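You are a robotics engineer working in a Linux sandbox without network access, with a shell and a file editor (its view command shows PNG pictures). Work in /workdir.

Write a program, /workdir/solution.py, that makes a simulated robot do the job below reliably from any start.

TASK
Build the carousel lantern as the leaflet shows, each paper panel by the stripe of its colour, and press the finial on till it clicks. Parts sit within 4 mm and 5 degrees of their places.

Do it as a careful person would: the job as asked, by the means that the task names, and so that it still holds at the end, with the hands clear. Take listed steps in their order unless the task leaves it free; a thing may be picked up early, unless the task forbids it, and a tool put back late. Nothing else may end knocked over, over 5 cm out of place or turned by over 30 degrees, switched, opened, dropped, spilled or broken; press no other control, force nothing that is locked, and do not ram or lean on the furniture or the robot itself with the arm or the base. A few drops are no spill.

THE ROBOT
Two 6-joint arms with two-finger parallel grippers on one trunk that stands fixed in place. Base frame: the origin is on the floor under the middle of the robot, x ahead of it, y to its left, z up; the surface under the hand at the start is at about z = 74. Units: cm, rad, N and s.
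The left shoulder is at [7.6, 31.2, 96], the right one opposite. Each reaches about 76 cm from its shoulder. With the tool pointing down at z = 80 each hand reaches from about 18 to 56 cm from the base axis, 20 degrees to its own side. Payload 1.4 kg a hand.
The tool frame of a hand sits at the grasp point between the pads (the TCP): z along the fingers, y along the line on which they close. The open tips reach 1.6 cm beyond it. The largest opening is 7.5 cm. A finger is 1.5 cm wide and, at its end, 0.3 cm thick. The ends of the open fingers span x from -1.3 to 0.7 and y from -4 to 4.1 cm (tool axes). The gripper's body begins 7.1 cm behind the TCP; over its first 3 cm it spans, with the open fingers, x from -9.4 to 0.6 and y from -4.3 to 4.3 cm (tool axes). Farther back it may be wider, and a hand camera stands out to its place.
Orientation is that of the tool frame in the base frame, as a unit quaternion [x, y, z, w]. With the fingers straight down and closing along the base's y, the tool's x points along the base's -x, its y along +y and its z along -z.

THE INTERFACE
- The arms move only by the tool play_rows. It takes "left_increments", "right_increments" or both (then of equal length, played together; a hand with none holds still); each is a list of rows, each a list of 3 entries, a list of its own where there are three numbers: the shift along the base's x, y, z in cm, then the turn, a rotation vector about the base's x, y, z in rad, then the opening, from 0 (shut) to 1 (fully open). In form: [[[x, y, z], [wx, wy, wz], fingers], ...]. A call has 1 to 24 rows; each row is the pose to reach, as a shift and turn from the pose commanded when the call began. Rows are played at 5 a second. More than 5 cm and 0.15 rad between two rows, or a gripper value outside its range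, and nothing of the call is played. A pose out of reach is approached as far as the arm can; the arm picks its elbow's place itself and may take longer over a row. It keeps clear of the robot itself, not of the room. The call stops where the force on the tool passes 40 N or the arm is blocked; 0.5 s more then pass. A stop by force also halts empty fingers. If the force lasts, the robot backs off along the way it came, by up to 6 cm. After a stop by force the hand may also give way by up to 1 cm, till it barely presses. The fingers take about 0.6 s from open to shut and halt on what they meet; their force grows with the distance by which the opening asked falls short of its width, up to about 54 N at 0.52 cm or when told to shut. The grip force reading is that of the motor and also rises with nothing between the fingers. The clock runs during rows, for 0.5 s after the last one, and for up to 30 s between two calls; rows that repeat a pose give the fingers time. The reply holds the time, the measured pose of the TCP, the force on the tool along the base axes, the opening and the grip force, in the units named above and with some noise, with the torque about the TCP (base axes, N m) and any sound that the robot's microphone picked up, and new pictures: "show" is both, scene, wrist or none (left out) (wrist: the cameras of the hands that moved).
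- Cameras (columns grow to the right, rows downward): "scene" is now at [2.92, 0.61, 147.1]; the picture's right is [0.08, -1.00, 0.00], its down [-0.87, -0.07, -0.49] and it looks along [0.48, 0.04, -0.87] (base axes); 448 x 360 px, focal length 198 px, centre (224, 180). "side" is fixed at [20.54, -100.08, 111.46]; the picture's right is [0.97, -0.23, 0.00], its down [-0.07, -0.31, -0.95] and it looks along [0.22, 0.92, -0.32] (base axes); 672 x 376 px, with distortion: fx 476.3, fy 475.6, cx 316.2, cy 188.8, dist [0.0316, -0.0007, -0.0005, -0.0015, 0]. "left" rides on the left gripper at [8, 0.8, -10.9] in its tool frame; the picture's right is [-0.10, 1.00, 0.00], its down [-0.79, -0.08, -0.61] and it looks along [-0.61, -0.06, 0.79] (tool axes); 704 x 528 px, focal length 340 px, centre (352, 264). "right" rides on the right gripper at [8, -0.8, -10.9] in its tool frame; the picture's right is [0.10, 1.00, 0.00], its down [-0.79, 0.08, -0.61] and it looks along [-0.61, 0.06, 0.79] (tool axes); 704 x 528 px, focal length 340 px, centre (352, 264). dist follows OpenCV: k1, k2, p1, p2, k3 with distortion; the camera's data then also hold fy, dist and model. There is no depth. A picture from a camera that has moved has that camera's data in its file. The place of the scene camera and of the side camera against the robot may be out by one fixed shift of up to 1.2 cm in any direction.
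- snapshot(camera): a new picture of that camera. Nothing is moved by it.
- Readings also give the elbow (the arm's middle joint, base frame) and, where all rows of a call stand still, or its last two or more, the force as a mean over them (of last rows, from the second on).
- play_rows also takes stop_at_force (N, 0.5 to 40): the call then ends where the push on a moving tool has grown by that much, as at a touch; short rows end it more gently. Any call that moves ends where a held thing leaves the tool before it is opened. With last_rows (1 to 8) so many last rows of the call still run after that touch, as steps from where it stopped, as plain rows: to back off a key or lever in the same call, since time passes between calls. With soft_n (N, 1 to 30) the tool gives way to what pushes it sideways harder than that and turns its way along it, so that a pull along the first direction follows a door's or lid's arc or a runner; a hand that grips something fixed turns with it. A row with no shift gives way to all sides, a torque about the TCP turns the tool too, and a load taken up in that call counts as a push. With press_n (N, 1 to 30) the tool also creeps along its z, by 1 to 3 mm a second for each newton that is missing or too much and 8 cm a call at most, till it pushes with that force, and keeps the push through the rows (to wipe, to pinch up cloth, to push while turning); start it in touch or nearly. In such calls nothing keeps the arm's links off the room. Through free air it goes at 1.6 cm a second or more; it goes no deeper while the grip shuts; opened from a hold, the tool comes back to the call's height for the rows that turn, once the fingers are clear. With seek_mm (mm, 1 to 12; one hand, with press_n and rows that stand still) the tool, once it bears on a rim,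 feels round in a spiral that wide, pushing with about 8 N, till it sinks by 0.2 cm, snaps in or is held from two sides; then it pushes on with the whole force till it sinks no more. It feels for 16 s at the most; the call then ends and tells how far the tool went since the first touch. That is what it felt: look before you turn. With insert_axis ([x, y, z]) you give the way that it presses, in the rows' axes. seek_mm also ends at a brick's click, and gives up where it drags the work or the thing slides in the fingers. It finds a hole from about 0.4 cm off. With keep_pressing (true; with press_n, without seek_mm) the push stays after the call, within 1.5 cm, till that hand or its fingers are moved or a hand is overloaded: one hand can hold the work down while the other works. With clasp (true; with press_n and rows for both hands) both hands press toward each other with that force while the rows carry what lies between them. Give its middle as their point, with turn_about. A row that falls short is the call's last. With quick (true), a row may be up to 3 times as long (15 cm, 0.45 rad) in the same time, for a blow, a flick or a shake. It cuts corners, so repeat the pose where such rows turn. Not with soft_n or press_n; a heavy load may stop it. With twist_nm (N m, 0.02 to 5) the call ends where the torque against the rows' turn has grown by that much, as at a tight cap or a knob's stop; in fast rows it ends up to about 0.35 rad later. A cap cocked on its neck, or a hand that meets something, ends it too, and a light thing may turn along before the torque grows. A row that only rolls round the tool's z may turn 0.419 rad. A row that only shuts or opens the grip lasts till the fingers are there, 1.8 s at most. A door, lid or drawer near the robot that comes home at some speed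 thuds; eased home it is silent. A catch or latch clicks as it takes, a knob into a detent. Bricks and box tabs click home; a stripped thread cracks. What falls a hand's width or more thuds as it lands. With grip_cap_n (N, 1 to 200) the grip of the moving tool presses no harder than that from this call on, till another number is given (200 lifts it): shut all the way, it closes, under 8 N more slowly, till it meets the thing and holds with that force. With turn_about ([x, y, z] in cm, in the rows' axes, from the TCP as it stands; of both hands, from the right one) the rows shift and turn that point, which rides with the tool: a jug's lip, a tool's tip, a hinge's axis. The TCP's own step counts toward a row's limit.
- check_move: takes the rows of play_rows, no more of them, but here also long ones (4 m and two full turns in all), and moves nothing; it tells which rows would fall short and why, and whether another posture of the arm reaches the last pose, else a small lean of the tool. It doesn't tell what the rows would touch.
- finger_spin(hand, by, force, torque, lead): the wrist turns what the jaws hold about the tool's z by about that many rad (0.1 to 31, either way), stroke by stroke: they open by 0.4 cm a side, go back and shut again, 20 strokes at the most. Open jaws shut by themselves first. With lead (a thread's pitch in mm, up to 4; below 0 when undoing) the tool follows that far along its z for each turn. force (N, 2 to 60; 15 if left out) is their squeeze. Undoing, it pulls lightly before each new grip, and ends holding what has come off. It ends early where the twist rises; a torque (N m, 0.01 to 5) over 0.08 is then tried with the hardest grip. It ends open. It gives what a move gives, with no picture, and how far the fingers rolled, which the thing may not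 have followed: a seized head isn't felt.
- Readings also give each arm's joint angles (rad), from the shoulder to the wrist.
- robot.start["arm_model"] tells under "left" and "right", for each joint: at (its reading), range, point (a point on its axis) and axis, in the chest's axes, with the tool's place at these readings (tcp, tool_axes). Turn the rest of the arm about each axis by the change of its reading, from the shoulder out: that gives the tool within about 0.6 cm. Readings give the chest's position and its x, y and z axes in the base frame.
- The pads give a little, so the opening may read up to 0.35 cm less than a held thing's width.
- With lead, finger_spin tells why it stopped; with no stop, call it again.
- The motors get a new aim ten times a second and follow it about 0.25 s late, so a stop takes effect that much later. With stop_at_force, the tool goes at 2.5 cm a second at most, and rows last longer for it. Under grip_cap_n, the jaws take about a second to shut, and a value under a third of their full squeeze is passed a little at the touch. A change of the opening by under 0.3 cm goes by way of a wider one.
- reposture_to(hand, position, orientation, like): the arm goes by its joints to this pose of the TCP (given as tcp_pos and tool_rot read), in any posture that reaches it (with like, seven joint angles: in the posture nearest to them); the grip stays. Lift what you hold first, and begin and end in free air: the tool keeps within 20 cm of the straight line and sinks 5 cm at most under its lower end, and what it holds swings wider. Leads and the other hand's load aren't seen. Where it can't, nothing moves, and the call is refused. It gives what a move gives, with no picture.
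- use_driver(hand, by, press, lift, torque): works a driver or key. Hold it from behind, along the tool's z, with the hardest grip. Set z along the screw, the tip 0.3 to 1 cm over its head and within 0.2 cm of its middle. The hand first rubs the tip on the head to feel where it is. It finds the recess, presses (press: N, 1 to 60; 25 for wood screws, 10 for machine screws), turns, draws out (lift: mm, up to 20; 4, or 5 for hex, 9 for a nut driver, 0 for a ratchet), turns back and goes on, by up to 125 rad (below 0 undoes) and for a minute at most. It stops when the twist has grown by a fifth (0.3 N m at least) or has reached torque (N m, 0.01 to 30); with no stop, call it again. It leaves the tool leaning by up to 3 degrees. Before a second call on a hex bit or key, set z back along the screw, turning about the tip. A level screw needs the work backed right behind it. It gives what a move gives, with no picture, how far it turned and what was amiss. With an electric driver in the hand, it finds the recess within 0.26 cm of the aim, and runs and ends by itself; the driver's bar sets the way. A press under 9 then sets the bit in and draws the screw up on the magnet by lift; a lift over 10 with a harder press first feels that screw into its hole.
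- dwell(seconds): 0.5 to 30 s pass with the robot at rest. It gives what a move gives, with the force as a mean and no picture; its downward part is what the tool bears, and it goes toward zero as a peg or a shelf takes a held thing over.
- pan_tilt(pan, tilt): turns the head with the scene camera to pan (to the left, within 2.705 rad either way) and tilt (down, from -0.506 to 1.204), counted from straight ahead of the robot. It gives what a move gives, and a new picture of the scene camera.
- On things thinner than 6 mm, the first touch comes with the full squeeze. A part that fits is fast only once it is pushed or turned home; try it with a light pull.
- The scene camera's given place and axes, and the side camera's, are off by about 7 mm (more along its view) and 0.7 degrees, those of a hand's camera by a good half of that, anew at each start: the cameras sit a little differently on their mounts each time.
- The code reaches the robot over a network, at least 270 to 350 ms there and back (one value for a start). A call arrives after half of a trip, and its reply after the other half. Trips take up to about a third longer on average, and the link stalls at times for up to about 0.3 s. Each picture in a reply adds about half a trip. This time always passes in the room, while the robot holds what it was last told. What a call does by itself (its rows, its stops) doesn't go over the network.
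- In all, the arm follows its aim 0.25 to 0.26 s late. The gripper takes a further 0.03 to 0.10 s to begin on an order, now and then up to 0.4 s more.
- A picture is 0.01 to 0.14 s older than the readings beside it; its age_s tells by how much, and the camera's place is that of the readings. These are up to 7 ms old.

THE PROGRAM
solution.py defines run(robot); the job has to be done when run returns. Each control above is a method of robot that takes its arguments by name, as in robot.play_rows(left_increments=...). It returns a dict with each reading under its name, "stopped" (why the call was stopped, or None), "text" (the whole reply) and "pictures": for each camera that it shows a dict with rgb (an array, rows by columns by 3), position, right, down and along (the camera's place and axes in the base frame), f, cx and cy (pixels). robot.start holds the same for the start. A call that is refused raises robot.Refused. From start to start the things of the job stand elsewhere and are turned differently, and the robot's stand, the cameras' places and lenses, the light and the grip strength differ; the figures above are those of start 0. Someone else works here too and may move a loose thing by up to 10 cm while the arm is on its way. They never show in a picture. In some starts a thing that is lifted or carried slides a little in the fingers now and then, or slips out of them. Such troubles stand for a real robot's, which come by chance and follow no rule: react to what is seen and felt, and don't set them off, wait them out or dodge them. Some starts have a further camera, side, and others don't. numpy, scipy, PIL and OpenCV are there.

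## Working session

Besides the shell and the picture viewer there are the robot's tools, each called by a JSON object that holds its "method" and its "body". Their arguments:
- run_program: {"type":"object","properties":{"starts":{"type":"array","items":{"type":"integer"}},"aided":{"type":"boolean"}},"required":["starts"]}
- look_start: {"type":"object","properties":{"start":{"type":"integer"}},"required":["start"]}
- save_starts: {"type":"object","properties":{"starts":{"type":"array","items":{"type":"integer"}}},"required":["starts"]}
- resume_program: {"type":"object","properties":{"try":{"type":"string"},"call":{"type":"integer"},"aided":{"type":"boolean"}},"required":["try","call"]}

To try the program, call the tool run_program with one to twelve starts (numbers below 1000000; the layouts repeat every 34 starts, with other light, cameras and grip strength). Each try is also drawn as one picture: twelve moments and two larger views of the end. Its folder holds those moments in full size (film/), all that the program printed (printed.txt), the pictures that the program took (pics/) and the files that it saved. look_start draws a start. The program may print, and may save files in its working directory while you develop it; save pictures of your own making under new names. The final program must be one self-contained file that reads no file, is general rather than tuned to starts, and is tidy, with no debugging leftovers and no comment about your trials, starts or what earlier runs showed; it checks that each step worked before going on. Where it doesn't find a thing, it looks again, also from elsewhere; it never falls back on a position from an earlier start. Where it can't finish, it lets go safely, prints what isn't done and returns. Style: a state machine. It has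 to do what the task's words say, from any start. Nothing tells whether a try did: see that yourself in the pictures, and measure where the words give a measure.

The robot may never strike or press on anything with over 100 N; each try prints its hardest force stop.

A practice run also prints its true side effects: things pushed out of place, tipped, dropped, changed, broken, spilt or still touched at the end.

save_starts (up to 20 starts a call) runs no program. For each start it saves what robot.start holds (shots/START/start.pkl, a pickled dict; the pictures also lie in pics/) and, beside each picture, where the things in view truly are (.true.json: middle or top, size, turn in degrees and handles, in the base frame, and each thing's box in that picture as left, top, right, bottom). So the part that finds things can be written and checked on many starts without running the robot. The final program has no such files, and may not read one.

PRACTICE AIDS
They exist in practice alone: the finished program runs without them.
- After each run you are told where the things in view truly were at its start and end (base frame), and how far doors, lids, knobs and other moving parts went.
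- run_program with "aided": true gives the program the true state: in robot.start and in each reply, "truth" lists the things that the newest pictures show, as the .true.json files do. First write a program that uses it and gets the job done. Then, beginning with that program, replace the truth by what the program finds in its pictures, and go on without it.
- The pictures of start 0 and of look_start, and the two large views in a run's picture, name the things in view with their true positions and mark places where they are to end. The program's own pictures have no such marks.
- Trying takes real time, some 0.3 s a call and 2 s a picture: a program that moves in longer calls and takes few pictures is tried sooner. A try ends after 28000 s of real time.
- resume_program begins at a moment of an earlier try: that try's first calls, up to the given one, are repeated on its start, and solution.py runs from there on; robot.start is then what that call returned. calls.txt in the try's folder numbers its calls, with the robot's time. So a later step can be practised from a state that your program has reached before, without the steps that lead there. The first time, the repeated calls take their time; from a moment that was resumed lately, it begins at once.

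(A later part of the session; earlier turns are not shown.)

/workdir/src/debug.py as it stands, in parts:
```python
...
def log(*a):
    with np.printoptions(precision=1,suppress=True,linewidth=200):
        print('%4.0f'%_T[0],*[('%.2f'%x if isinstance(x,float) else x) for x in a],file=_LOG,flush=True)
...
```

```bash
cd /workdir && awk '$1>=380 && $1<=1130' runs/016_start29/log.txt | grep -E "nudge|== (TAKE|BRING|PASS|MAKE)|NOTE|TROUBLE|>> |pick|dragged" | cut -c1-150
```

```text
 398     nudge [ 0.   6.7  0.   9.6 -8.9  0. ] [  2.3   2.8  -6.3   3.7 -13.5   0.9] [15.  35.1 22.  21.  10.4  7.2]
 400     nudge [ 0.   6.6  0.  11.2  6.2 -2.9] [  0.7  29.6 -49.2  31.9   1.   -5.2] [15.  37.7 22.  26.1  9.6 12.6]
 401     nudge [ 0.  -0.   0.  16.3  0.   4. ] [-1.  -0.8 -3.1  5.1 -0.1  7.3] [15.  21.8 22.  12.6 15.4  7.2]
 402     nudge [ 0.  -0.   0.  16.3  0.  -5.2] [-0.3  0.7 -2.1 20.3 -1.6 -6.9] [15.  21.8 22.  22.1 15.4  8.9]
 407 == BRING tea light 2 cpu 105.30
 444     nudge [ 0.   6.6  0.   3.6 -9.9 -0. ] [  1.8  -1.6   3.7  -3.6 -12.9   0.6] [15.  21.8 22.  18.7  9.6  7.2]
 445     nudge [ 0.   7.6 -0.   3.2  0.  -9.4] [  2.    1.1  -1.4   0.7   0.  -20.4] [15.  27.5 22.  24.7 15.4  7.2]
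 447     nudge [-0.   6.5  0.   3.1  0.  13.1] [ 1.4  0.4 -0.1 -0.2  0.5 17.6] [15.  31.9 22.  26.8 15.4  7.2]
 448     nudge [-0.   5.9  0.   3.8  0.  -0. ] [ 0.4 -0.4  2.8 -1.5 -0.3 -2.1] [15.  36.1 22.  29.6 15.4  7.2]
 450     nudge [-0.   6.  -0.   2.5  0.   3.3] [-0.1  2.   0.8 -0.  -0.3  0.5] [15.  40.5 22.  33.6 15.4  7.2]
 454 >> FIT plain tea light 2 mm[1.0 -1.2 -5.4] deg[-0.1 -0.5 2.8] [0.2 0.1]
 457 >> SEAT tea light 2 mm[1.1 0.1 0.7] deg[-0.3 -0.6 0.9] 0.11 0.07 [ 4.9 -6.7 -3.3]
 462 >> CHECK tea light 2 [True, True] mm[0.5 0.5 0.4] deg[-0.4 -0.9 -0.0]
 462 pick spindle 0.08 right
 462 == TAKE spindle cpu 119.61
 487     nudge [  0.    0.    8.4  -4.3  30.  -17.1] [-0.   1.2 15.9 -3.8 27.1 -7.1] [15.  32.2 22.  19.1 12.5 12.2]
 488     nudge [  0.   -0.   -7.3   0.    7.5 -12.2] [ -1.    0.5 -32.4   5.4   1.    0.8] [15.  32.2 22.  23.1 15.7 19.2]
 490     nudge [  0.    7.7  10.2   7.4   8.  -12. ] [-0.9 -0.2 35.6  5.8  6.3  3.9] [15.  32.2 16.  23.1 22.8 19.2]
 491     nudge [  0.   -0.  -11.2 -10.8   5.7 -15.1] [ -0.3  -0.1 -10.7  -7.7   2.6  -5.5] [15.  37.7 13.2 19.5 24.7 19.2]
 492     nudge [  0.   -0.    0.   -4.9  -0.  -16.5] [-0.6  0.  -0.2 -0.5 -2.3 -4.2] [15.  37.7 13.2 22.2 25.6 19.2]
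 494     nudge [ 0.  -0.   0.  -3.3  7.2 -9.6] [-0.1 -0.4 -1.8  0.3  4.7  2.3] [15.  37.7 13.2 26.  25.6 19.2]
 499 == BRING spindle cpu 121.02
 535     nudge [12.9  5.3 -0.  10.9  4.3 -0.9] [13.5  0.5 -1.9  8.7 10.7  6.1] [15.  37.7 13.2 24.4 25.6 19.2]
 536     nudge [ -0.    4.9   0.    3.5 -10.9  -0. ] [ -2.1   1.2   0.1  10.  -13.5  10.1] [14.3 41.  13.2 26.2 16.   9.4]
 538     nudge [-0.   3.6  0.  -5.2  9.4 -0. ] [-5.3  3.2 -0.2 -4.4 16.  16.2] [14.3 43.5 13.2 29.  18.5  9.4]
 540     nudge [  0.   -0.    0.    0.   -7.3 -13.7] [-5.5 -0.8  0.5  0.6 -5.7 -5.1] [14.3 43.8 13.2 20.7 13.  19.2]
 541     nudge [ 0.  -0.  -0.  -0.  13.3 -8.5] [-7.4  0.1 -0.6 -0.4 19.1  1.5] [14.3 43.8 13.2 20.7 11.3 19.2]
 544     nudge [  0.   -0.   -0.    0.    3.7 -16.2] [-6.2  0.5 -1.9  1.6  0.7 -9.1] [14.3 43.8 13.2 20.7  9.6 19.2]
 545     nudge [15.1 -0.   0.  -0.  -0.  -6.5] [ 9.7 -0.2 -0.4 -0.2  0.1  6.7] [14.3 43.8 13.2 20.7 12.9 19.2]
 546     nudge [ -0.    3.4   0.   -0.    7.2 -14. ] [-6.5  2.4  0.2 -0.2  9.6 -0.8] [20.5 43.8 13.2 20.7 12.9 19.2]
 548     nudge [  0.   -0.    0.    0.   -0.  -14.3] [-7.9  0.2 -0.3  0.1  0.4 -2.3] [20.5 44.5 13.2 20.7 10.3 19.2]
 549     nudge [ 14.9  -0.    0.   -0.   -0.  -10.6] [ 8.7 -1.   0.6  0.4 -0.   2.4] [20.5 44.5 13.2 20.7 10.3 19.2]
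 552     nudge [ -0.    0.   -0.    0.   -0.  -20.2] [ -6.    0.9  -2.1   2.1  -2.8 -11.2] [24.  44.5 13.2 20.7 10.3 19.2]
 554     nudge [12.2 -0.   0.  -0.   0.  -4.1] [11.   0.1  0.2 -2.2  0.3  6.8] [24.  44.5 13.2 20.7 10.3 19.2]
 555     nudge [-0.  -0.   0.   5.3  0.  -0. ] [-3.2 -0.3 -0.7  1.8 -0.7  9.8] [24.  44.5 13.2 20.7 10.3  9.4]
 556     nudge [ -0.  -0.   0.  -0.   0. -23.] [ -5.   -0.5   0.9  -1.2   1.  -16.8] [24.  44.5 13.2 23.7 10.3 19.2]
 558     nudge [  0.   -0.   -0.    0.    4.9 -13.2] [-9.4  0.4 -0.7  0.1  6.9 -2.8] [24.  44.5 13.2 23.7 10.3 19.2]
 562 >> FIT stir spindle mm[-4.7 -9.0 -0.6] deg[2.4 -1.1 0.8] [1.  1.9]
 569     nudge [ -0.   -3.2  -0.    0.   13.6 -30. ] [ -4.8  -7.1  -1.5  -1.   20.5 -28.6] [24.  44.1 13.2 23.7  9.6 19.2]
 571     nudge [ 0.   6.7  0.   4.  -8.4  0. ] [-6.4  0.7  0.3  1.8 -9.7 12.8] [24.  44.5 13.2 23.7 14.9  9.4]
 572     nudge [  0.    7.2   0.   -0.   15.6 -16.8] [-8.9 10.6  0.3  0.  18.9 -4.2] [24.  48.7 13.2 25.6  9.6 19.2]
 574     nudge [ 14.4  -5.8  -0.   -0.   -0.  -11.1] [ 11.2 -15.9   0.2  -4.8   0.7  -4.4] [24.  41.4 13.2 25.6  9.6 19.2]
 575     nudge [-0.  13.  -0.   6.4 -0.  -6.9] [-4.9 17.2  0.7  6.8 -0.3  4. ] [24.  46.3 13.2 25.6  9.6 19.2]
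 578     nudge [ 0.  -7.  -0.   0.  -0.  -2.9] [-1.6 -2.5 -1.9  0.8 -1.9  5.6] [24.  34.4 13.2 25.3  9.6 19.2]
 579     nudge [ 0.  -3.6  0.  -0.   4.7 -6.1] [-4.  -1.1 -1.5  2.8  4.1  6. ] [24.  37.5 13.2 25.3  9.6 19.2]
 580     nudge [ 0.   0.   0.  -0.   9.2 -4.8] [-4.3 -0.3  0.4 -1.4 12.2  7. ] [24.  43.4 13.2 25.3 10.3 19.2]
 582     nudge [  0.    0.    0.    0.    5.5 -13.9] [-4.1  0.4  0.1 -0.5  5.7 -6.9] [24.  43.4 13.2 25.3  9.6 19.2]
 583     nudge [12.2  0.  -0.   3.5 -0.   0. ] [ 2.6 -0.5 -0.   9.8  1.3 19.4] [24.  43.4 13.2 25.3  9.6  9.4]
 586     nudge [13.4  0.  -0.   0.  -0.  -0. ] [ 6.7  0.2 -1.5  1.7 -1.6 18.2] [24.  43.4 13.2 20.   9.6  9.4]
 588     nudge [  6.1   0.    0.   -0.   -0.  -10.4] [ 0.2  0.5 -0.5  0.  -0.  -1.3] [24.  43.4 13.2 20.   9.6 19.2]
 589     nudge [  5.7   4.8   0.   -0.   -0.  -11. ] [-3.7  4.7  0.6 -0.6  0.2  5. ] [24.  43.4 13.2 20.   9.6 19.2]
 591     nudge [ 10.1  -0.   -0.    0.   -0.  -17.7] [ 1.2 -0.6 -0.  -0.2  0.5 -7. ] [24.  43.5 13.2 20.   9.6 19.2]
 592     nudge [  8.4  -0.   -0.    0.   -0.  -11.9] [ 5.1  0.5 -0.7 -0.2  0.7 -5.9] [24.  43.5 13.2 20.   9.6 19.2]
 596 >> FIT stir spindle mm[-0.9 -3.2 -0.6] deg[2.6 -2.9 2.1] [0.3 1.9]
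 604     nudge [  9.8   3.6  -0.    0.    9.4 -22.8] [  9.2   3.9  -2.8   1.   11.1 -17.4] [24.  43.5 13.2 20.   9.6 19.2]
 606     nudge [ -0.   -4.   -0.   12.4 -19.6  -3.7] [ -6.   -5.7  -1.8   4.9 -25.1   8. ] [24.  39.2 13.2 20.  13.4 19.2]
 608     nudge [ 0.   5.6  0.   8.7 16.9 -7.3] [-9.1  4.8  0.3 14.4 23.1  8.9] [24.  43.3 13.2 26.4  9.6 19.2]
 609     nudge [ 0.  -0.   0.  -4.3 12.9 -4. ] [-9.   0.2  0.2 -8.3 21.2 12.7] [24.  43.8 13.2 29.7  9.6 19.2]
 611     nudge [  0.    3.2  -0.    0.    8.6 -28.8] [ -7.   10.    0.2   0.7  12.6 -28.1] [24.  43.8 13.2 21.5  9.6 19.2]
 612     nudge [12.4 -8.9 -0.  -0.  -0.  -3. ] [ 10.4 -10.3  -0.3  -3.9  -0.4   9.8] [24.  38.  13.2 21.5  9.6 19.2]
 615     nudge [  0.    6.6  -0.    0.    6.1 -19.5] [ -3.3   6.2  -2.    1.    4.5 -16.4] [24.  39.2 13.2 21.5  9.6 19.2]
 616     nudge [ 0.  -0.   0.  -0.   3.8 -8. ] [-4.1 -0.5  0.9  0.3  3.   2.1] [24.  39.5 13.2 21.5 11.4 19.2]
 618     nudge [12.2 -0.  -0.  -0.  -0.  -7.8] [ 8.6 -0.5 -0.6  0.6  0.1  3.6] [24.  39.5 13.2 21.5 12.3 19.2]
 619     nudge [-0.  -0.   0.  -0.   4.8 -8.7] [-6.1  0.5 -0.2 -0.8  4.5  1. ] [24.  39.5 13.2 21.5 12.3 19.2]
 621     nudge [  0.   -0.    0.    0.    2.2 -10.5] [-7.4 -0.2 -0.2  0.1  3.7  2.1] [24.  39.5 13.2 21.5 12.5 19.2]
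 625 >> FIT stir spindle mm[-3.6 -8.3 -0.5] deg[3.1 -1.7 -0.0] [0.9 2. ]
 632     nudge [ -0.   -3.6  -0.    0.   21.7 -10.8] [-5.9 -2.1 -1.8  1.2 31.2  1.1] [24.  37.  13.2 21.5 10.9 19.2]
 634     nudge [  0.    0.    0.   -0.  -12.5 -11.1] [ -8.1  -0.5   0.3  -0.3 -11.4  -0.7] [24.  39.5 13.2 21.5  9.6 19.2]
 635     nudge [  0.    0.    0.   -0.   17.7 -10.4] [-4.9 -0.1 -0.2  0.1 25.6  0.5] [24.  39.5 13.2 21.5  9.6 19.2]
 636     nudge [  0.   0.   0.  -0.  -0. -10.] [-4.6 -0.4 -0.1 -0.1 -0.   1.2] [24.  39.5 13.2 21.5  9.6 19.2]
 638     nudge [ 0.   6.5  0.  -0.  10.2 -8.7] [-3.4  5.1 -0.   0.1 10.1  1.7] [24.  39.5 13.2 21.5  9.6 19.2]
 640     nudge [  0.   -0.   -0.    0.    3.  -16.5] [ -5.7   0.4  -1.7   1.6   1.7 -10.9] [24.  40.5 13.2 21.5  9.6 19.2]
 642     nudge [13.9 -0.   0.  -0.  -0.  -5.1] [10.5  1.1 -1.6  0.4 -0.9  6.1] [24.  40.5 13.2 21.5 11.  19.2]
 643     nudge [ -0.   -0.    0.   -0.    4.2 -17.1] [-4.  -1.1  0.1  0.3  3.1 -8. ] [24.  40.5 13.2 21.5 11.  19.2]
 645     nudge [ 0.   3.8  0.  -0.   2.1 -8.6] [-5.3  1.1 -0.2 -0.2  0.6 -0. ] [24.  40.5 13.2 21.5 12.2 19.2]
 646     nudge [11.6 -0.   0.   3.1 -0.   0. ] [10.4 -0.5 -0.1  3.9  0.5 12. ] [24.  42.3 13.2 21.5 13.9  9.4]
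 649     nudge [ -0.   -0.   -0.    7.5 -16.6  -0. ] [ -4.2   1.1  -3.3  13.8 -21.4  10.2] [24.  42.3 13.2 20.9 10.8  9.4]
 650     nudge [13.5 -0.   0.  -0.   0.   8.2] [10.   0.5  0.4 -0.5 -0.1 33.7] [24.  42.3 13.2 15.5 13.9  9.4]
 652     nudge [ -0.   -0.   -0.    0.    8.9 -22.7] [ -6.4  -0.2  -0.3  -0.1  11.9 -10.9] [24.  42.3 13.2 15.5 13.9 19.2]
 656 >> FIT stir spindle mm[-4.0 -4.7 -0.4] deg[1.8 -2.6 2.4] [0.6 2. ]
 664     nudge [ -0.    6.6  -0.    0.   15.2 -25.4] [ -5.8  23.   -4.4   2.8  23.4 -21.1] [24.  42.3 13.2 15.5 10.5 19.2]
 665     nudge [  0.  -17.4   0.    4.3  -9.3   5.1] [ -3.6 -17.9  -0.4  10.7 -10.6  26. ] [24.  38.1 13.2 15.5  9.6  7.2]
 666     nudge [ 0.   0.   0.  -0.  17.3  8.3] [-4.6  0.4 -0.2 -0.6 24.2 33.6] [24.  30.9 13.2 12.6  9.6  7.2]
 668     nudge [  0.    0.    0.    0.   -0.  -23.9] [ -3.   -0.9  -0.1  -0.   -1.7 -22.2] [24.  30.9 13.2 12.6  9.6 19.2]
 669     nudge [ 0.   6.5  0.   0.   9.2 -2.5] [-5.1  2.   0.   0.6 10.9  9.9] [24.  30.9 13.2 12.6  9.6 19.2]
 672     nudge [  0.    6.2  -0.    0.    6.9 -15.2] [-5.   3.1 -2.5  2.7  5.3 -7.6] [24.  34.1 13.2 12.6  9.6 19.2]
 674     nudge [13.4  2.9  0.  -0.  -0.  -5.5] [13.2  0.1 -0.1 -0.4  0.1  4.8] [24.  36.2 13.2 12.6 11.4 19.2]
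 676     nudge [  0.   -0.   -0.    5.  -10.2  -0. ] [ -5.4   0.4  -0.8   1.  -10.5  11.4] [24.  38.1 13.2 12.6  9.6  7.2]
 678     nudge [  0.   -0.    0.   -0.    9.7 -24.3] [ -4.5   0.4  -0.9   1.1  10.7 -20. ] [24.  38.1 13.2 15.9 11.4 19.2]
 679     nudge [ 0.   2.9  0.  -0.   6.  -5.6] [-1.3  0.9 -0.3  0.1  4.5  5.2] [24.  38.1 13.2 15.9 10.3 19.2]
 680     nudge [  0.   -0.    0.   -0.    4.2 -11. ] [-3.3 -1.1  0.2  0.1  0.7 -5.5] [24.  39.5 13.2 15.9 12.  19.2]
 682     nudge [12.8 -0.   0.  -0.  -0.  -4.4] [10.4  0.3 -0.5 -0.5 -0.   9.5] [24.  39.5 13.2 15.9 15.8 19.2]
 686 >> FIT stir spindle mm[2.1 -3.4 -0.6] deg[2.2 -1.4 2.0] [0.4 1.9]
 693     nudge [-0.   0.  -0.   8.8 19.6 -2.9] [-5.2  2.8 -2.9 10.4 27.1  4.3] [24.  39.5 13.2 15.9 15.8 19.2]
 696     nudge [  0.   -0.   -0.    0.  -14.6  -5.5] [ -4.4   1.3  -0.9  -0.1 -14.6   5. ] [24.  39.5 13.2 14.6  9.6 19.2]
 698     nudge [  0.   -0.    0.    0.   13.9 -10. ] [-2.9 -0.3  0.2  0.3 17.6 -0.1] [24.  39.5 13.2 14.6  9.6 19.2]
 700     nudge [  0.   -0.   -0.    0.   -0.  -10.8] [-3.2  1.3 -1.  -0.1 -2.1 -5.1] [24.  39.5 13.2 14.6  9.6 19.2]
 702     nudge [ 0.  -0.   0.   0.  10.5 -5.3] [-5.9 -0.7  1.1 -0.6 11.9  6.8] [24.  39.5 13.2 14.6  9.6 19.2]
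 703     nudge [ 12.4  -0.   -0.    0.   -0.  -10.1] [14.8  0.1 -0.6  0.5  0.1 -7.1] [24.  39.5 13.2 14.6  9.6 19.2]
 704     nudge [ -0.   -0.    0.   -0.  -12.8  -5.8] [ -3.1   0.2  -0.5  -0.2 -16.    3.6] [21.3 39.5 13.2 14.6  9.6 19.2]
 706     nudge [ -0.   -0.    0.    0.    9.9 -11.1] [-3.6 -0.  -0.1  0.1  9.9 -3.3] [21.3 39.5 13.2 14.6  9.6 19.2]
 710 >> FIT stir spindle mm[0.4 -3.1 -0.5] deg[2.1 -1.1 1.0] [0.3 2. ]
 710 TROUBLE Trouble('the spindle does not go into its place')
 713 == BRING spindle cpu 141.69
 730     nudge [ -0.    6.    0.    0.    8.7 -15.7] [-4.7  4.2 -0.8  0.6 10.5 -6.7] [21.3 39.5 13.2 14.6  9.6 19.2]
 731     nudge [  0.   -0.    0.   -0.   -0.  -10.7] [-4.3 -0.4 -0.5 -0.5 -0.3 -0.1] [21.3 40.8 13.2 14.6  9.6 19.2]
 733     nudge [  0.    3.5   0.    0.    7.5 -12.6] [-7.7  2.9  0.5 -0.1  9.4  1.9] [21.3 40.8 13.2 14.6  9.6 19.2]
 734     nudge [ 14.1  -0.   -0.    0.   -0.  -14. ] [ 8.1 -0.3 -0.6  1.8 -0.7 -4.9] [21.3 41.2 13.2 14.6  9.6 19.2]
 736     nudge [-0.  -0.   0.  -0.   9.5 -4.9] [-6.7 -0.3  0.5  0.  12.9 10. ] [24.  41.2 13.2 14.6  9.6 19.2]
 738     nudge [  0.   -0.    0.   -0.   -5.6 -16.7] [-7.7  0.4 -0.7 -0.2 -3.6 -8.5] [24.  41.2 13.2 14.6  9.6 19.2]
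 740     nudge [ 14.9  -0.    0.   -0.    0.  -10.1] [14.1  0.3 -1.1  0.6  1.1 -2.3] [24.  41.2 13.2 14.6  9.6 19.2]
 741     nudge [ -0.   -0.    0.   -0.   -4.1 -11.7] [-4.2 -0.1 -0.1 -0.3 -0.9 -5.4] [24.  41.2 13.2 14.6 11.9 19.2]
 747     nudge [  0.   -0.    0.    0.   -4.3 -10.3] [-4.9  0.6 -1.5  0.2 -2.5 -2.7] [24.  41.2 13.2 14.6 15.4 19.2]
 748     nudge [  0.    3.6   0.   -0.   10.2 -11.1] [-3.3  8.8  0.2  0.  11.8 -4.1] [24.  41.2 13.2 14.6  9.6 19.2]
 750     nudge [ 0.  -7.   0.  -0.   3.4 -7.1] [-7.4 -8.2  0.2 -0.1  3.2  2.6] [24.  37.7 13.2 14.6  9.6 19.2]
 751     nudge [15.1  0.   0.  -0.  -0.  -8.8] [12.  -0.5  0.1  0.   0.6  3.4] [24.  37.7 13.2 14.6  9.8 19.2]
 752     nudge [ -0.    5.7  -0.   -0.    1.9 -12.1] [-8.   4.8 -0.4 -0.3  0.1  0.1] [24.  37.7 13.2 14.6  9.8 19.2]
 756 >> FIT stir spindle mm[-3.6 -5.0 -0.4] deg[2.1 -2.1 0.0] [0.6 2. ]
 764     nudge [-0.   0.  -0.   0.  20.4 -7.5] [-7.8  1.6 -1.1  1.4 29.8  5.8] [24.  38.3 13.2 14.6 11.8 19.2]
 765     nudge [  0.   -0.    0.   -0.   -8.6 -10.6] [-5.9 -0.6  0.4 -0.6 -9.6  0.4] [24.  38.3 13.2 14.6 17.4 19.2]
 767     nudge [  0.    0.   -0.    0.   17.7 -11.1] [-7.5  1.3 -0.7 -0.1 25.9 -0.3] [24.  38.3 13.2 14.6  9.6 19.2]
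 768     nudge [  0.    3.4   0.    0.    5.1 -10.9] [-5.7  5.4  0.7  0.3  5.4 -2.7] [24.  38.3 13.2 14.6  9.6 19.2]
 770     nudge [13.2 -0.  -0.  -0.  -0.  -6.6] [13.8 -0.3 -0.6  0.  -0.1  2.6] [24.  36.9 13.2 14.6  9.6 19.2]
 772     nudge [  0.   -5.1  -0.    0.  -16.2  -8.9] [ -1.4  -4.8  -1.7   1.  -19.2  -2.7] [23.3 36.9 13.2 14.6 16.3 19.2]
 774     nudge [ 0.   0.   0.  -0.   8.9 -8.5] [-6.4  0.1 -0.6  1.8 10.3  1.1] [23.3 36.9 13.2 14.6  9.6 19.2]
 775     nudge [11.2  0.   0.  -0.  -0.  -4.1] [ 9.   0.3 -0.5 -0.1  0.1  5.8] [23.3 36.9 13.2 14.6  9.6 19.2]
 777     nudge [ -0.    0.    0.   -0.   -0.  -12.4] [-2.7 -0.5 -0.5 -0.2 -0.5 -6.7] [24.  36.9 13.2 14.6  9.6 19.2]
 778     nudge [-0.   5.4  0.  -0.   2.3 -7.6] [-5.5  6.2  0.7 -0.3  0.6  5.9] [24.  36.9 13.2 14.6  9.6 19.2]
 784     nudge [  0.   -0.   -0.    0.    8.9 -16.6] [-6.5  1.2 -3.2  2.4 12.2 -7.8] [24.  36.3 13.2 14.6 11.5 19.2]
 785     nudge [ 12.4  -0.    0.   -0.   -0.  -11.2] [ 5.6 -0.  -0.7  1.3 -0.4  0.3] [24.  36.3 13.2 14.6  9.6 19.2]
 787     nudge [ 5.7 -0.   0.  -0.  -0.  -9.3] [-0.3 -0.1 -0.1  0.2  0.1  1.3] [24.  36.3 13.2 14.6  9.6 19.2]
 788     nudge [  6.1  -0.    0.   -0.   -0.  -10.1] [ 4.5 -0.2 -0.9  0.6  1.4 -4.9] [24.  36.3 13.2 14.6  9.6 19.2]
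 792 >> FIT stir spindle mm[0.5 -0.3 -9.2] deg[2.6 -2.9 0.4] [0.1 1.1]
 795 >> SEAT spindle mm[-0.2 -0.5 1.0] deg[0.7 -1.2 0.2] 0.03 0.10 [ 2.1 -0.6  4.8]
 802 >> CHECK spindle [True, True] mm[-0.0 -0.4 0.6] deg[-0.1 -0.2 0.0]
 813     nudge [ 7.2  7.4 -0.   0.   4.2 -5.2] [ 4.8  8.7 -4.   5.5  7.2  5.9] [24.  36.3 13.2 14.6  9.6 19.2]
 817 dragged base mm[19.2 2.3 0.0] deg[-0.0 0.0 0.1] [ 8.8  1.5 -2.1]
 820 dragged base mm[10.2 -1.3 0.0] deg[-0.0 0.0 -0.1] [10.3  1.1 -2.3]
 824 dragged base mm[-0.7 -3.8 0.0] deg[-0.0 0.0 -0.2] [ 8.7 -0.2 -2.2]
 846 pick carousel 0.00 right
 846 == TAKE carousel cpu 162.53
 852 TROUBLE Changed('the tray has moved')
 852 pick carousel 0.00 right
 852 == TAKE carousel cpu 165.37
 863     nudge [-0.   0.   7.4  2.7  0.   8.6] [ 0.5  0.8 -2.9  1.6 -3.2 25.3] [24.  35.3 13.2 14.6  9.6  7.2]
 864     nudge [-0.  -0.   9.8  2.6  7.8 -5.5] [-0.2 -0.5  2.4  3.6  3.1 -2. ] [24.  35.3 21.4 15.6  9.6 19.2]
 866     nudge [-0.  -0.   7.  -0.   3.2 -2.8] [-0.8  0.8  8.2 -1.   0.1  0.3] [24.  35.3 27.3 14.7 14.8 19.2]
 871 == BRING carousel cpu 165.95
 894     nudge [17.5  5.9 -0.   5.7  8.8 -4.4] [17.1 17.6 -4.4  9.2  4.5  4.7] [24.  35.3 26.4 14.7 18.2 19.2]
 896     nudge [ -0.  -12.2   0.   -0.    3.4  -5.7] [-1.4 -2.  -7.6  1.1  0.7  1.9] [24.  37.  26.4 12.6 22.9 19.2]
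 897     nudge [-0.  -4.5  0.   5.4  4.2 -3.5] [-0.7 -0.1 -0.4  8.   0.1  5.5] [24.  44.  26.4 12.6 25.6 19.2]
 899     nudge [ -0.   -4.2   0.   -0.   -0.  -24.1] [  1.4  -2.8   0.2   0.   -5.6 -24.3] [24.  47.  26.4 12.6 25.6 19.2]
 903 >> FIT plain carousel mm[-1.9 -1.7 -9.8] deg[-1.9 2.7 2.8] [0.3 0.5]
 906 >> SEAT carousel mm[4.1 -1.3 1.2] deg[-0.2 -0.6 0.4] 0.44 0.12 [6.5 3.8 1.8]
 912 >> CHECK carousel [True, True] mm[0.9 0.1 0.5] deg[0.0 0.1 0.0]
 912 pick post 1 4.53 right
 912 == TAKE post 1 cpu 174.13
 932     nudge [ -0.    0.   -0.  -13.4  17.5  -6. ] [ -3.6   1.5  26.5 -39.1  27.   -1.5] [24.  27.2 26.4 26.3 25.6 18.9]
 934     nudge [  0.  -16.1  -0.    0.   -8.7  -6.8] [ -2.3 -27.9   8.1  -4.1 -13.6  -2.5] [24.  48.  26.4 12.6 13.  19.2]
 935     nudge [ 0.  10.8 -0.   0.   8.6 -3.7] [ -0.4  -0.4  26.5 -10.9   8.4   3.2] [24.  27.2 26.4 12.6 14.9 19.2]
 937     nudge [  0.    0.  -11.2  -2.6  -0.   -6.5] [ -0.7  -0.4   9.9 -17.5   0.3  -0.6] [24.  34.9 13.5 12.6 15.2 19.2]
 938     nudge [  0.  -10.1  -0.   -2.4  -0.   -6.6] [ -1.2 -31.5  35.8 -24.8   0.9   1.5] [24.  39.8 26.4 12.6 15.2 19.2]
 940     nudge [ 0.   0.  -0.  -7.6  2.8 -6.1] [ -0.1  -0.1  29.  -23.7   1.6   1.4] [24.  34.9 26.4 12.6 15.2 19.2]
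 940 TROUBLE Trouble('the fingers do not get round the post 1')
 942 pick post 1 8.78 right
 942 == TAKE post 1 cpu 176.03
 952     nudge [-0.   0.  -0.  -3.8 17.6 -4.9] [ -3.3   1.1  23.3 -20.4  22.2  -1.6] [24.  34.9 26.4 12.6 16.6 19.2]
 953     nudge [ -0.  -14.8  -0.   -2.2  -5.6  -2.2] [ -1.  -16.8  30.7 -20.8 -10.1   2.5] [24.  25.  26.4 12.6  9.6 19.2]
 954     nudge [ 0.  -9.2 -9.1  0.  10.  -5.6] [ -1.6 -10.4  21.9 -15.1  11.6   1.1] [24.  23.6 30.4 12.6 11.5 19.2]
 956     nudge [  0.   -8.4 -12.8   0.   -5.1  -5. ] [ -2.5 -16.7  21.2 -18.8  -6.4   3.8] [24.  22.8 35.2 12.6  9.6 19.2]
 958     nudge [  0.    0.  -15.6   0.   12.  -10.6] [ -2.2  -0.4   7.6 -10.9  15.6  -4.2] [24.  34.9 35.2 12.6  9.7 19.2]
 959     nudge [ 0.  -8.9 -7.3  0.  -0.  -5.9] [  0.1 -11.    8.7 -11.2  -0.9  -1. ] [24.  18.6 35.2 12.6  9.6 19.2]
 964 == BRING post 1 cpu 176.70
 975 NOTE call 568 play_rows ['right hand out of reach, approached as far as the arm can: row 17 (row 17: joint 4 at its end (1 is at the shoulder); s
 976 TROUBLE Trouble('the right arm was stopped on its way')
 976 == BRING post 1 cpu 176.96
 991 TROUBLE Changed('the post 1 has slid in the fingers')
 994 == BRING post 1 cpu 178.75
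1004     nudge [  0.  -10.1  -0.    0.    5.9 -11.7] [  2.7  -0.1  -4.3   4.9   5.7 -31.7] [24.  18.6 26.4 12.6  9.6 19.2]
1006     nudge [ 0.  -7.9  0.  -0.  -5.2 13. ] [ 2.4 -0.1  0.   1.5 -3.7  9.5] [24.  25.5 26.4 12.6  9.6  7.2]
1007     nudge [-0.  -7.9  0.  -4.7 -1.7 13.3] [-1.3 -0.4  0.1 -5.7 -2.1 18.4] [24.  30.9 26.4 12.6 11.3 12.8]
1009     nudge [-0.  -7.4  0.   0.   0.   1.2] [-0.8 -3.7  4.7  0.5  0.5  0.3] [24.  36.1 26.4 12.6  9.9  7.2]
1010     nudge [ 0.  -5.7 -0.  -3.8  0.  -0. ] [-0.6  0.5 -0.3  0.4  0.  -1.5] [24.  38.7 26.4 12.6  9.9  8.6]
1013     nudge [ 0.  -7.  -0.   0.   3.8 -6.7] [  0.6   0.1  -2.5   2.    4.  -18.1] [24.  42.9 26.4 12.6  9.9  7.2]
1014     nudge [ 0.  -6.1  0.  -0.  -5.  12. ] [-0.1 -0.  -0.1  1.9 -4.7 11.7] [24.  47.9 26.4 12.6 10.8  8.6]
1016     nudge [ 0.  -6.2  0.  -4.6  0.   9.1] [ 1.3 -0.2 -0.  -2.   0.1  7.3] [24.  49.6 26.4 16.2  9.7  9.3]
1017     nudge [-0.  -5.8  0.   0.   0.  -9.1] [  0.   -8.5   0.4   0.    0.1 -22.5] [24.  49.6 26.4 12.6  9.7  7.2]
1019     nudge [-0.   5.4 -0.   0.   0.  12.3] [-0.2  4.6 -0.  -1.5 -0.6 14.7] [24.  34.9 26.4 12.6  9.7 12.2]
1024 >> FIT stir post 1 mm[0.5 0.4 -19.4] deg[0.5 -1.7 -1.1] [0.1 0.1]
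1026 >> SEAT post 1 mm[-0.1 0.1 0.5] deg[-0.0 -0.2 -0.3] 0.01 0.05 [8.7 1.6 2.4]
1032 >> CHECK post 1 [True, True] mm[0.1 -0.0 0.2] deg[-0.1 -0.1 -0.9]
1032 pick post 2 1.94 right
1032 == TAKE post 2 cpu 182.20
1058     nudge [ -0.   -0.  -10.2   0.   -8.3   7.5] [-3.5 -0.2 -8.6  3.2 -9.5  8.2] [24.  35.5 35.2 12.6 11.2  8.4]
1063 == BRING post 2 cpu 183.42
1085     nudge [ 0.   0.  -0.   4.6  0.  -5.6] [  3.    1.9  -5.1   5.3  -0.3 -16.6] [24.  35.5 26.4 12.6  9.7  7.2]
1086     nudge [ 0.  -0.   0.   2.5  0.  15.2] [ 0.6  0.  -0.  -0.3  0.5 21.6] [24.  35.5 26.4 12.6  9.7  7.3]
1092 >> FIT stir post 2 mm[0.6 -2.5 -14.6] deg[-2.7 -1.0 -0.0] [0.3 0.5]
1095 >> SEAT post 2 mm[0.2 -1.0 0.2] deg[0.6 -0.1 -0.1] 0.08 0.02 [7.1 3.  1.6]
1102 >> CHECK post 2 [True, True] mm[0.1 0.1 0.2] deg[0.0 -0.0 -0.3]
1102 pick post 3 2.26 right
1102 == TAKE post 3 cpu 187.05
1123     nudge [  0.    0.   -0.  -10.4  -8.9   5.4] [  2.2   0.9  -3.1 -10.7  -9.6   0.6] [24.  35.5 26.4 18.4  9.8  7.2]
1128 == BRING post 3 cpu 189.09
```

```bash
cd /workdir && cat > t63.py <<'E'
import re,glob,numpy as np
P=np.array([15.0,31,22,21,16,12]);G=np.array([0.35,0.58,0.5,0.47,0.36,0.25])
R=[]
for f in glob.glob('runs/016_*/log.txt')+glob.glob('runs/015_*/log.txt'):
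    if '016_start29' in f: continue
    for l in open(f):
        if 'nudge' in l:
            v=[np.array(x.split(),float) for x in re.findall(r'\[([^\]]*)\]',l)]
            R.append(v)
R=np.array(R);print(R.shape)
for j in range(6):
    w,g,p=R[:,0,j],R[:,1,j],R[:,2,j];m=np.abs(w)>0.2
    s=np.sign(w);e=s*(g-w)
    print('joint',j+1,'idle rms %.1f'%np.sqrt(np.mean(g[~m]**2)))
    for name,k in (('low',p<0.61*P[j]),('mid',(p>0.61*P[j])&(p<1.59*P[j])),('high',p>1.59*P[j])):
        out=[]
        for lo,hi in ((0,4),(4,8),(8,14),(14,50)):
            kk=m&k&(np.abs(w)>=lo)&(np.abs(w)<hi)
            out.append('%4d %5.1f±%4.1f'%(kk.sum(),np.median(e[kk]) if kk.any() else 0,e[kk].std() if kk.any() else 0))
        print('   ',name.ljust(5),' | '.join(out))
E
python t63.py; grep -c reposture runs/01[56]_*/calls.txt | grep -v ":0"
```

```text
(2691, 3, 6)
joint 1 idle rms 1.4
    low      3  -0.9± 0.9 |    8   1.1± 2.6 |   31   5.8± 3.9 |   32   6.5± 3.4
    mid      9  -1.3± 2.5 |   21   4.6± 4.0 |   40   6.1± 3.2 |   27   5.5± 3.1
    high     0   0.0± 0.0 |    0   0.0± 0.0 |    1   8.4± 0.0 |    0   0.0± 0.0
joint 2 idle rms 2.7
    low      2  -1.6± 1.3 |   42   1.1± 5.5 |   61   4.1± 7.6 |   19   5.5±11.6
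    mid    119  -2.4± 5.4 |  604  -3.1± 4.9 |  449  -0.7± 7.7 |  160   7.8±10.3
    high     4   0.1± 4.6 |   37  -3.8±13.3 |   99 -10.3± 6.8 |   54 -19.9± 9.6
joint 3 idle rms 6.2
    low      1   3.1± 0.0 |    3  -1.7± 2.9 |    5  -4.0±13.1 |    1  38.9± 0.0
    mid      0   0.0± 0.0 |   41   1.7± 9.8 |   51  -1.2±14.0 |   18   0.1±16.4
    high     2  -3.0± 0.4 |    8  -7.3± 6.6 |   15  -6.5±20.7 |   41 -33.2±36.3
joint 4 idle rms 5.8
    low     49   1.2± 5.3 |   93   0.2± 4.7 |   31   3.8±10.5 |    9  -4.8±13.2
    mid    254   0.0± 4.0 |  513   0.5± 5.4 |  229   1.1± 5.6 |   61  -1.5±13.1
    high     7  -2.2± 4.8 |   46  -3.1±11.8 |   17 -12.6±17.1 |   47 -23.5±20.4
joint 5 idle rms 5.2
    low     12  -1.8± 1.8 |  113  -0.3± 3.2 |   98   0.5± 3.5 |   35   4.6± 5.3
    mid    232  -1.8± 1.7 |  461  -0.5± 2.8 |  365   1.5± 3.7 |  115   5.1± 5.4
    high    24  -2.0± 1.8 |   34  -4.9± 3.2 |   10   2.5±28.3 |   61 -34.2±18.8
joint 6 idle rms 1.6
    low    332  -0.7± 2.2 |  409   1.9± 3.0 |  258   6.5± 3.0 |   83  11.0± 4.2
    mid    371  -0.2± 2.0 |  284   2.4± 2.9 |  130   6.8± 3.1 |   45  12.7± 3.6
    high    19  -4.3± 1.7 |   57  -5.0± 2.6 |    6  -4.1± 3.6 |    0   0.0± 0.0
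runs/015_start20/calls.txt:13
runs/015_start22/calls.txt:1
runs/015_start24/calls.txt:1
runs/016_start29/calls.txt:1
```

```bash
cd /workdir && cat > t64.py <<'E'
import re,glob,numpy as np
from scipy.optimize import least_squares
P=np.array([15.0,31,22,21,16,12]);G=np.array([0.35,0.58,0.5,0.47,0.36,0.25]);F=np.array([7.0,21,16,14,10,9])
R=[];grp=[]
for n,f in enumerate(glob.glob('runs/016_*/log.txt')+glob.glob('runs/015_*/log.txt')+glob.glob('runs/014_*/log.txt')):
    if '016_start29' in f or '015_start20' in f: continue
    cam='left'
    for l in open(f):
        if ' PIC ' in l: cam=l.split()[3]
        if 'nudge' in l:
            v=[np.array(x.split(),float) for x in re.findall(r'\[([^\]]*)\]',l)]
            if np.abs(v[1]-v[0]).max()<28: R.append(v);grp.append(2*n+(cam=='right'))
R=np.array(R);grp=np.array(grp);print(R.shape)
for j in range(6):
    w,g,p=R[:,0,j],R[:,1,j],R[:,2,j];m=np.abs(w)>0.2
    s=np.sign(w[m]);W=np.abs(w[m]);g=g[m]*s;A=p[m]+W/G[j];k=np.unique(2*grp[m]+(s>0),return_inverse=True)[1];n=k.max()+1
    def res(x):
        pred=np.minimum(np.logaddexp(0,x[0]*(A-x[1]-x[3:][k])),W+x[2])
        return np.concatenate([(pred-g)/3,x[3:]/(0.2*P[j])])
    x=least_squares(res,np.r_[G[j],P[j],F[j],np.zeros(n)],loss='soft_l1').x
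    print('joint',j+1,m.sum(),'gain %.2f pulse %.1f cap %.1f  spread %.1f  rms %.1f  now %.1f'%(*x[:3],x[3:].std(),3*np.sqrt(np.mean(res(x)[:len(g)]**2)),np.sqrt(np.mean((g-W)**2))),'up/down',x[3:][np.unique(k[s>0])].mean().round(1),x[3:][np.unique(k[s<0])].mean().round(1))
E
export OMP_NUM_THREADS=1 OPENBLAS_NUM_THREADS=1; python t64.py
```

```text
(4229, 3, 6)
joint 1 177 gain 0.65 pulse 16.2 cap 6.7  spread 1.7  rms 3.0  now 6.6 up/down 0.2 0.1
joint 2 2499 gain 0.93 pulse 42.5 cap 7.2  spread 11.2  rms 6.6  now 7.0 up/down -2.2 2.6
joint 3 177 gain 1.05 pulse 31.8 cap 24.6  spread 9.8  rms 6.5  now 9.7 up/down -0.0 0.9
joint 4 2087 gain 0.38 pulse 14.7 cap 32.6  spread 5.2  rms 5.6  now 5.6 up/down -0.5 0.9
joint 5 2475 gain 0.53 pulse 21.3 cap 9.3  spread 2.8  rms 4.1  now 4.2 up/down 0.3 -0.0
joint 6 3153 gain 0.49 pulse 15.0 cap 13.7  spread 2.6  rms 2.4  now 5.3 up/down -0.3 0.5
```

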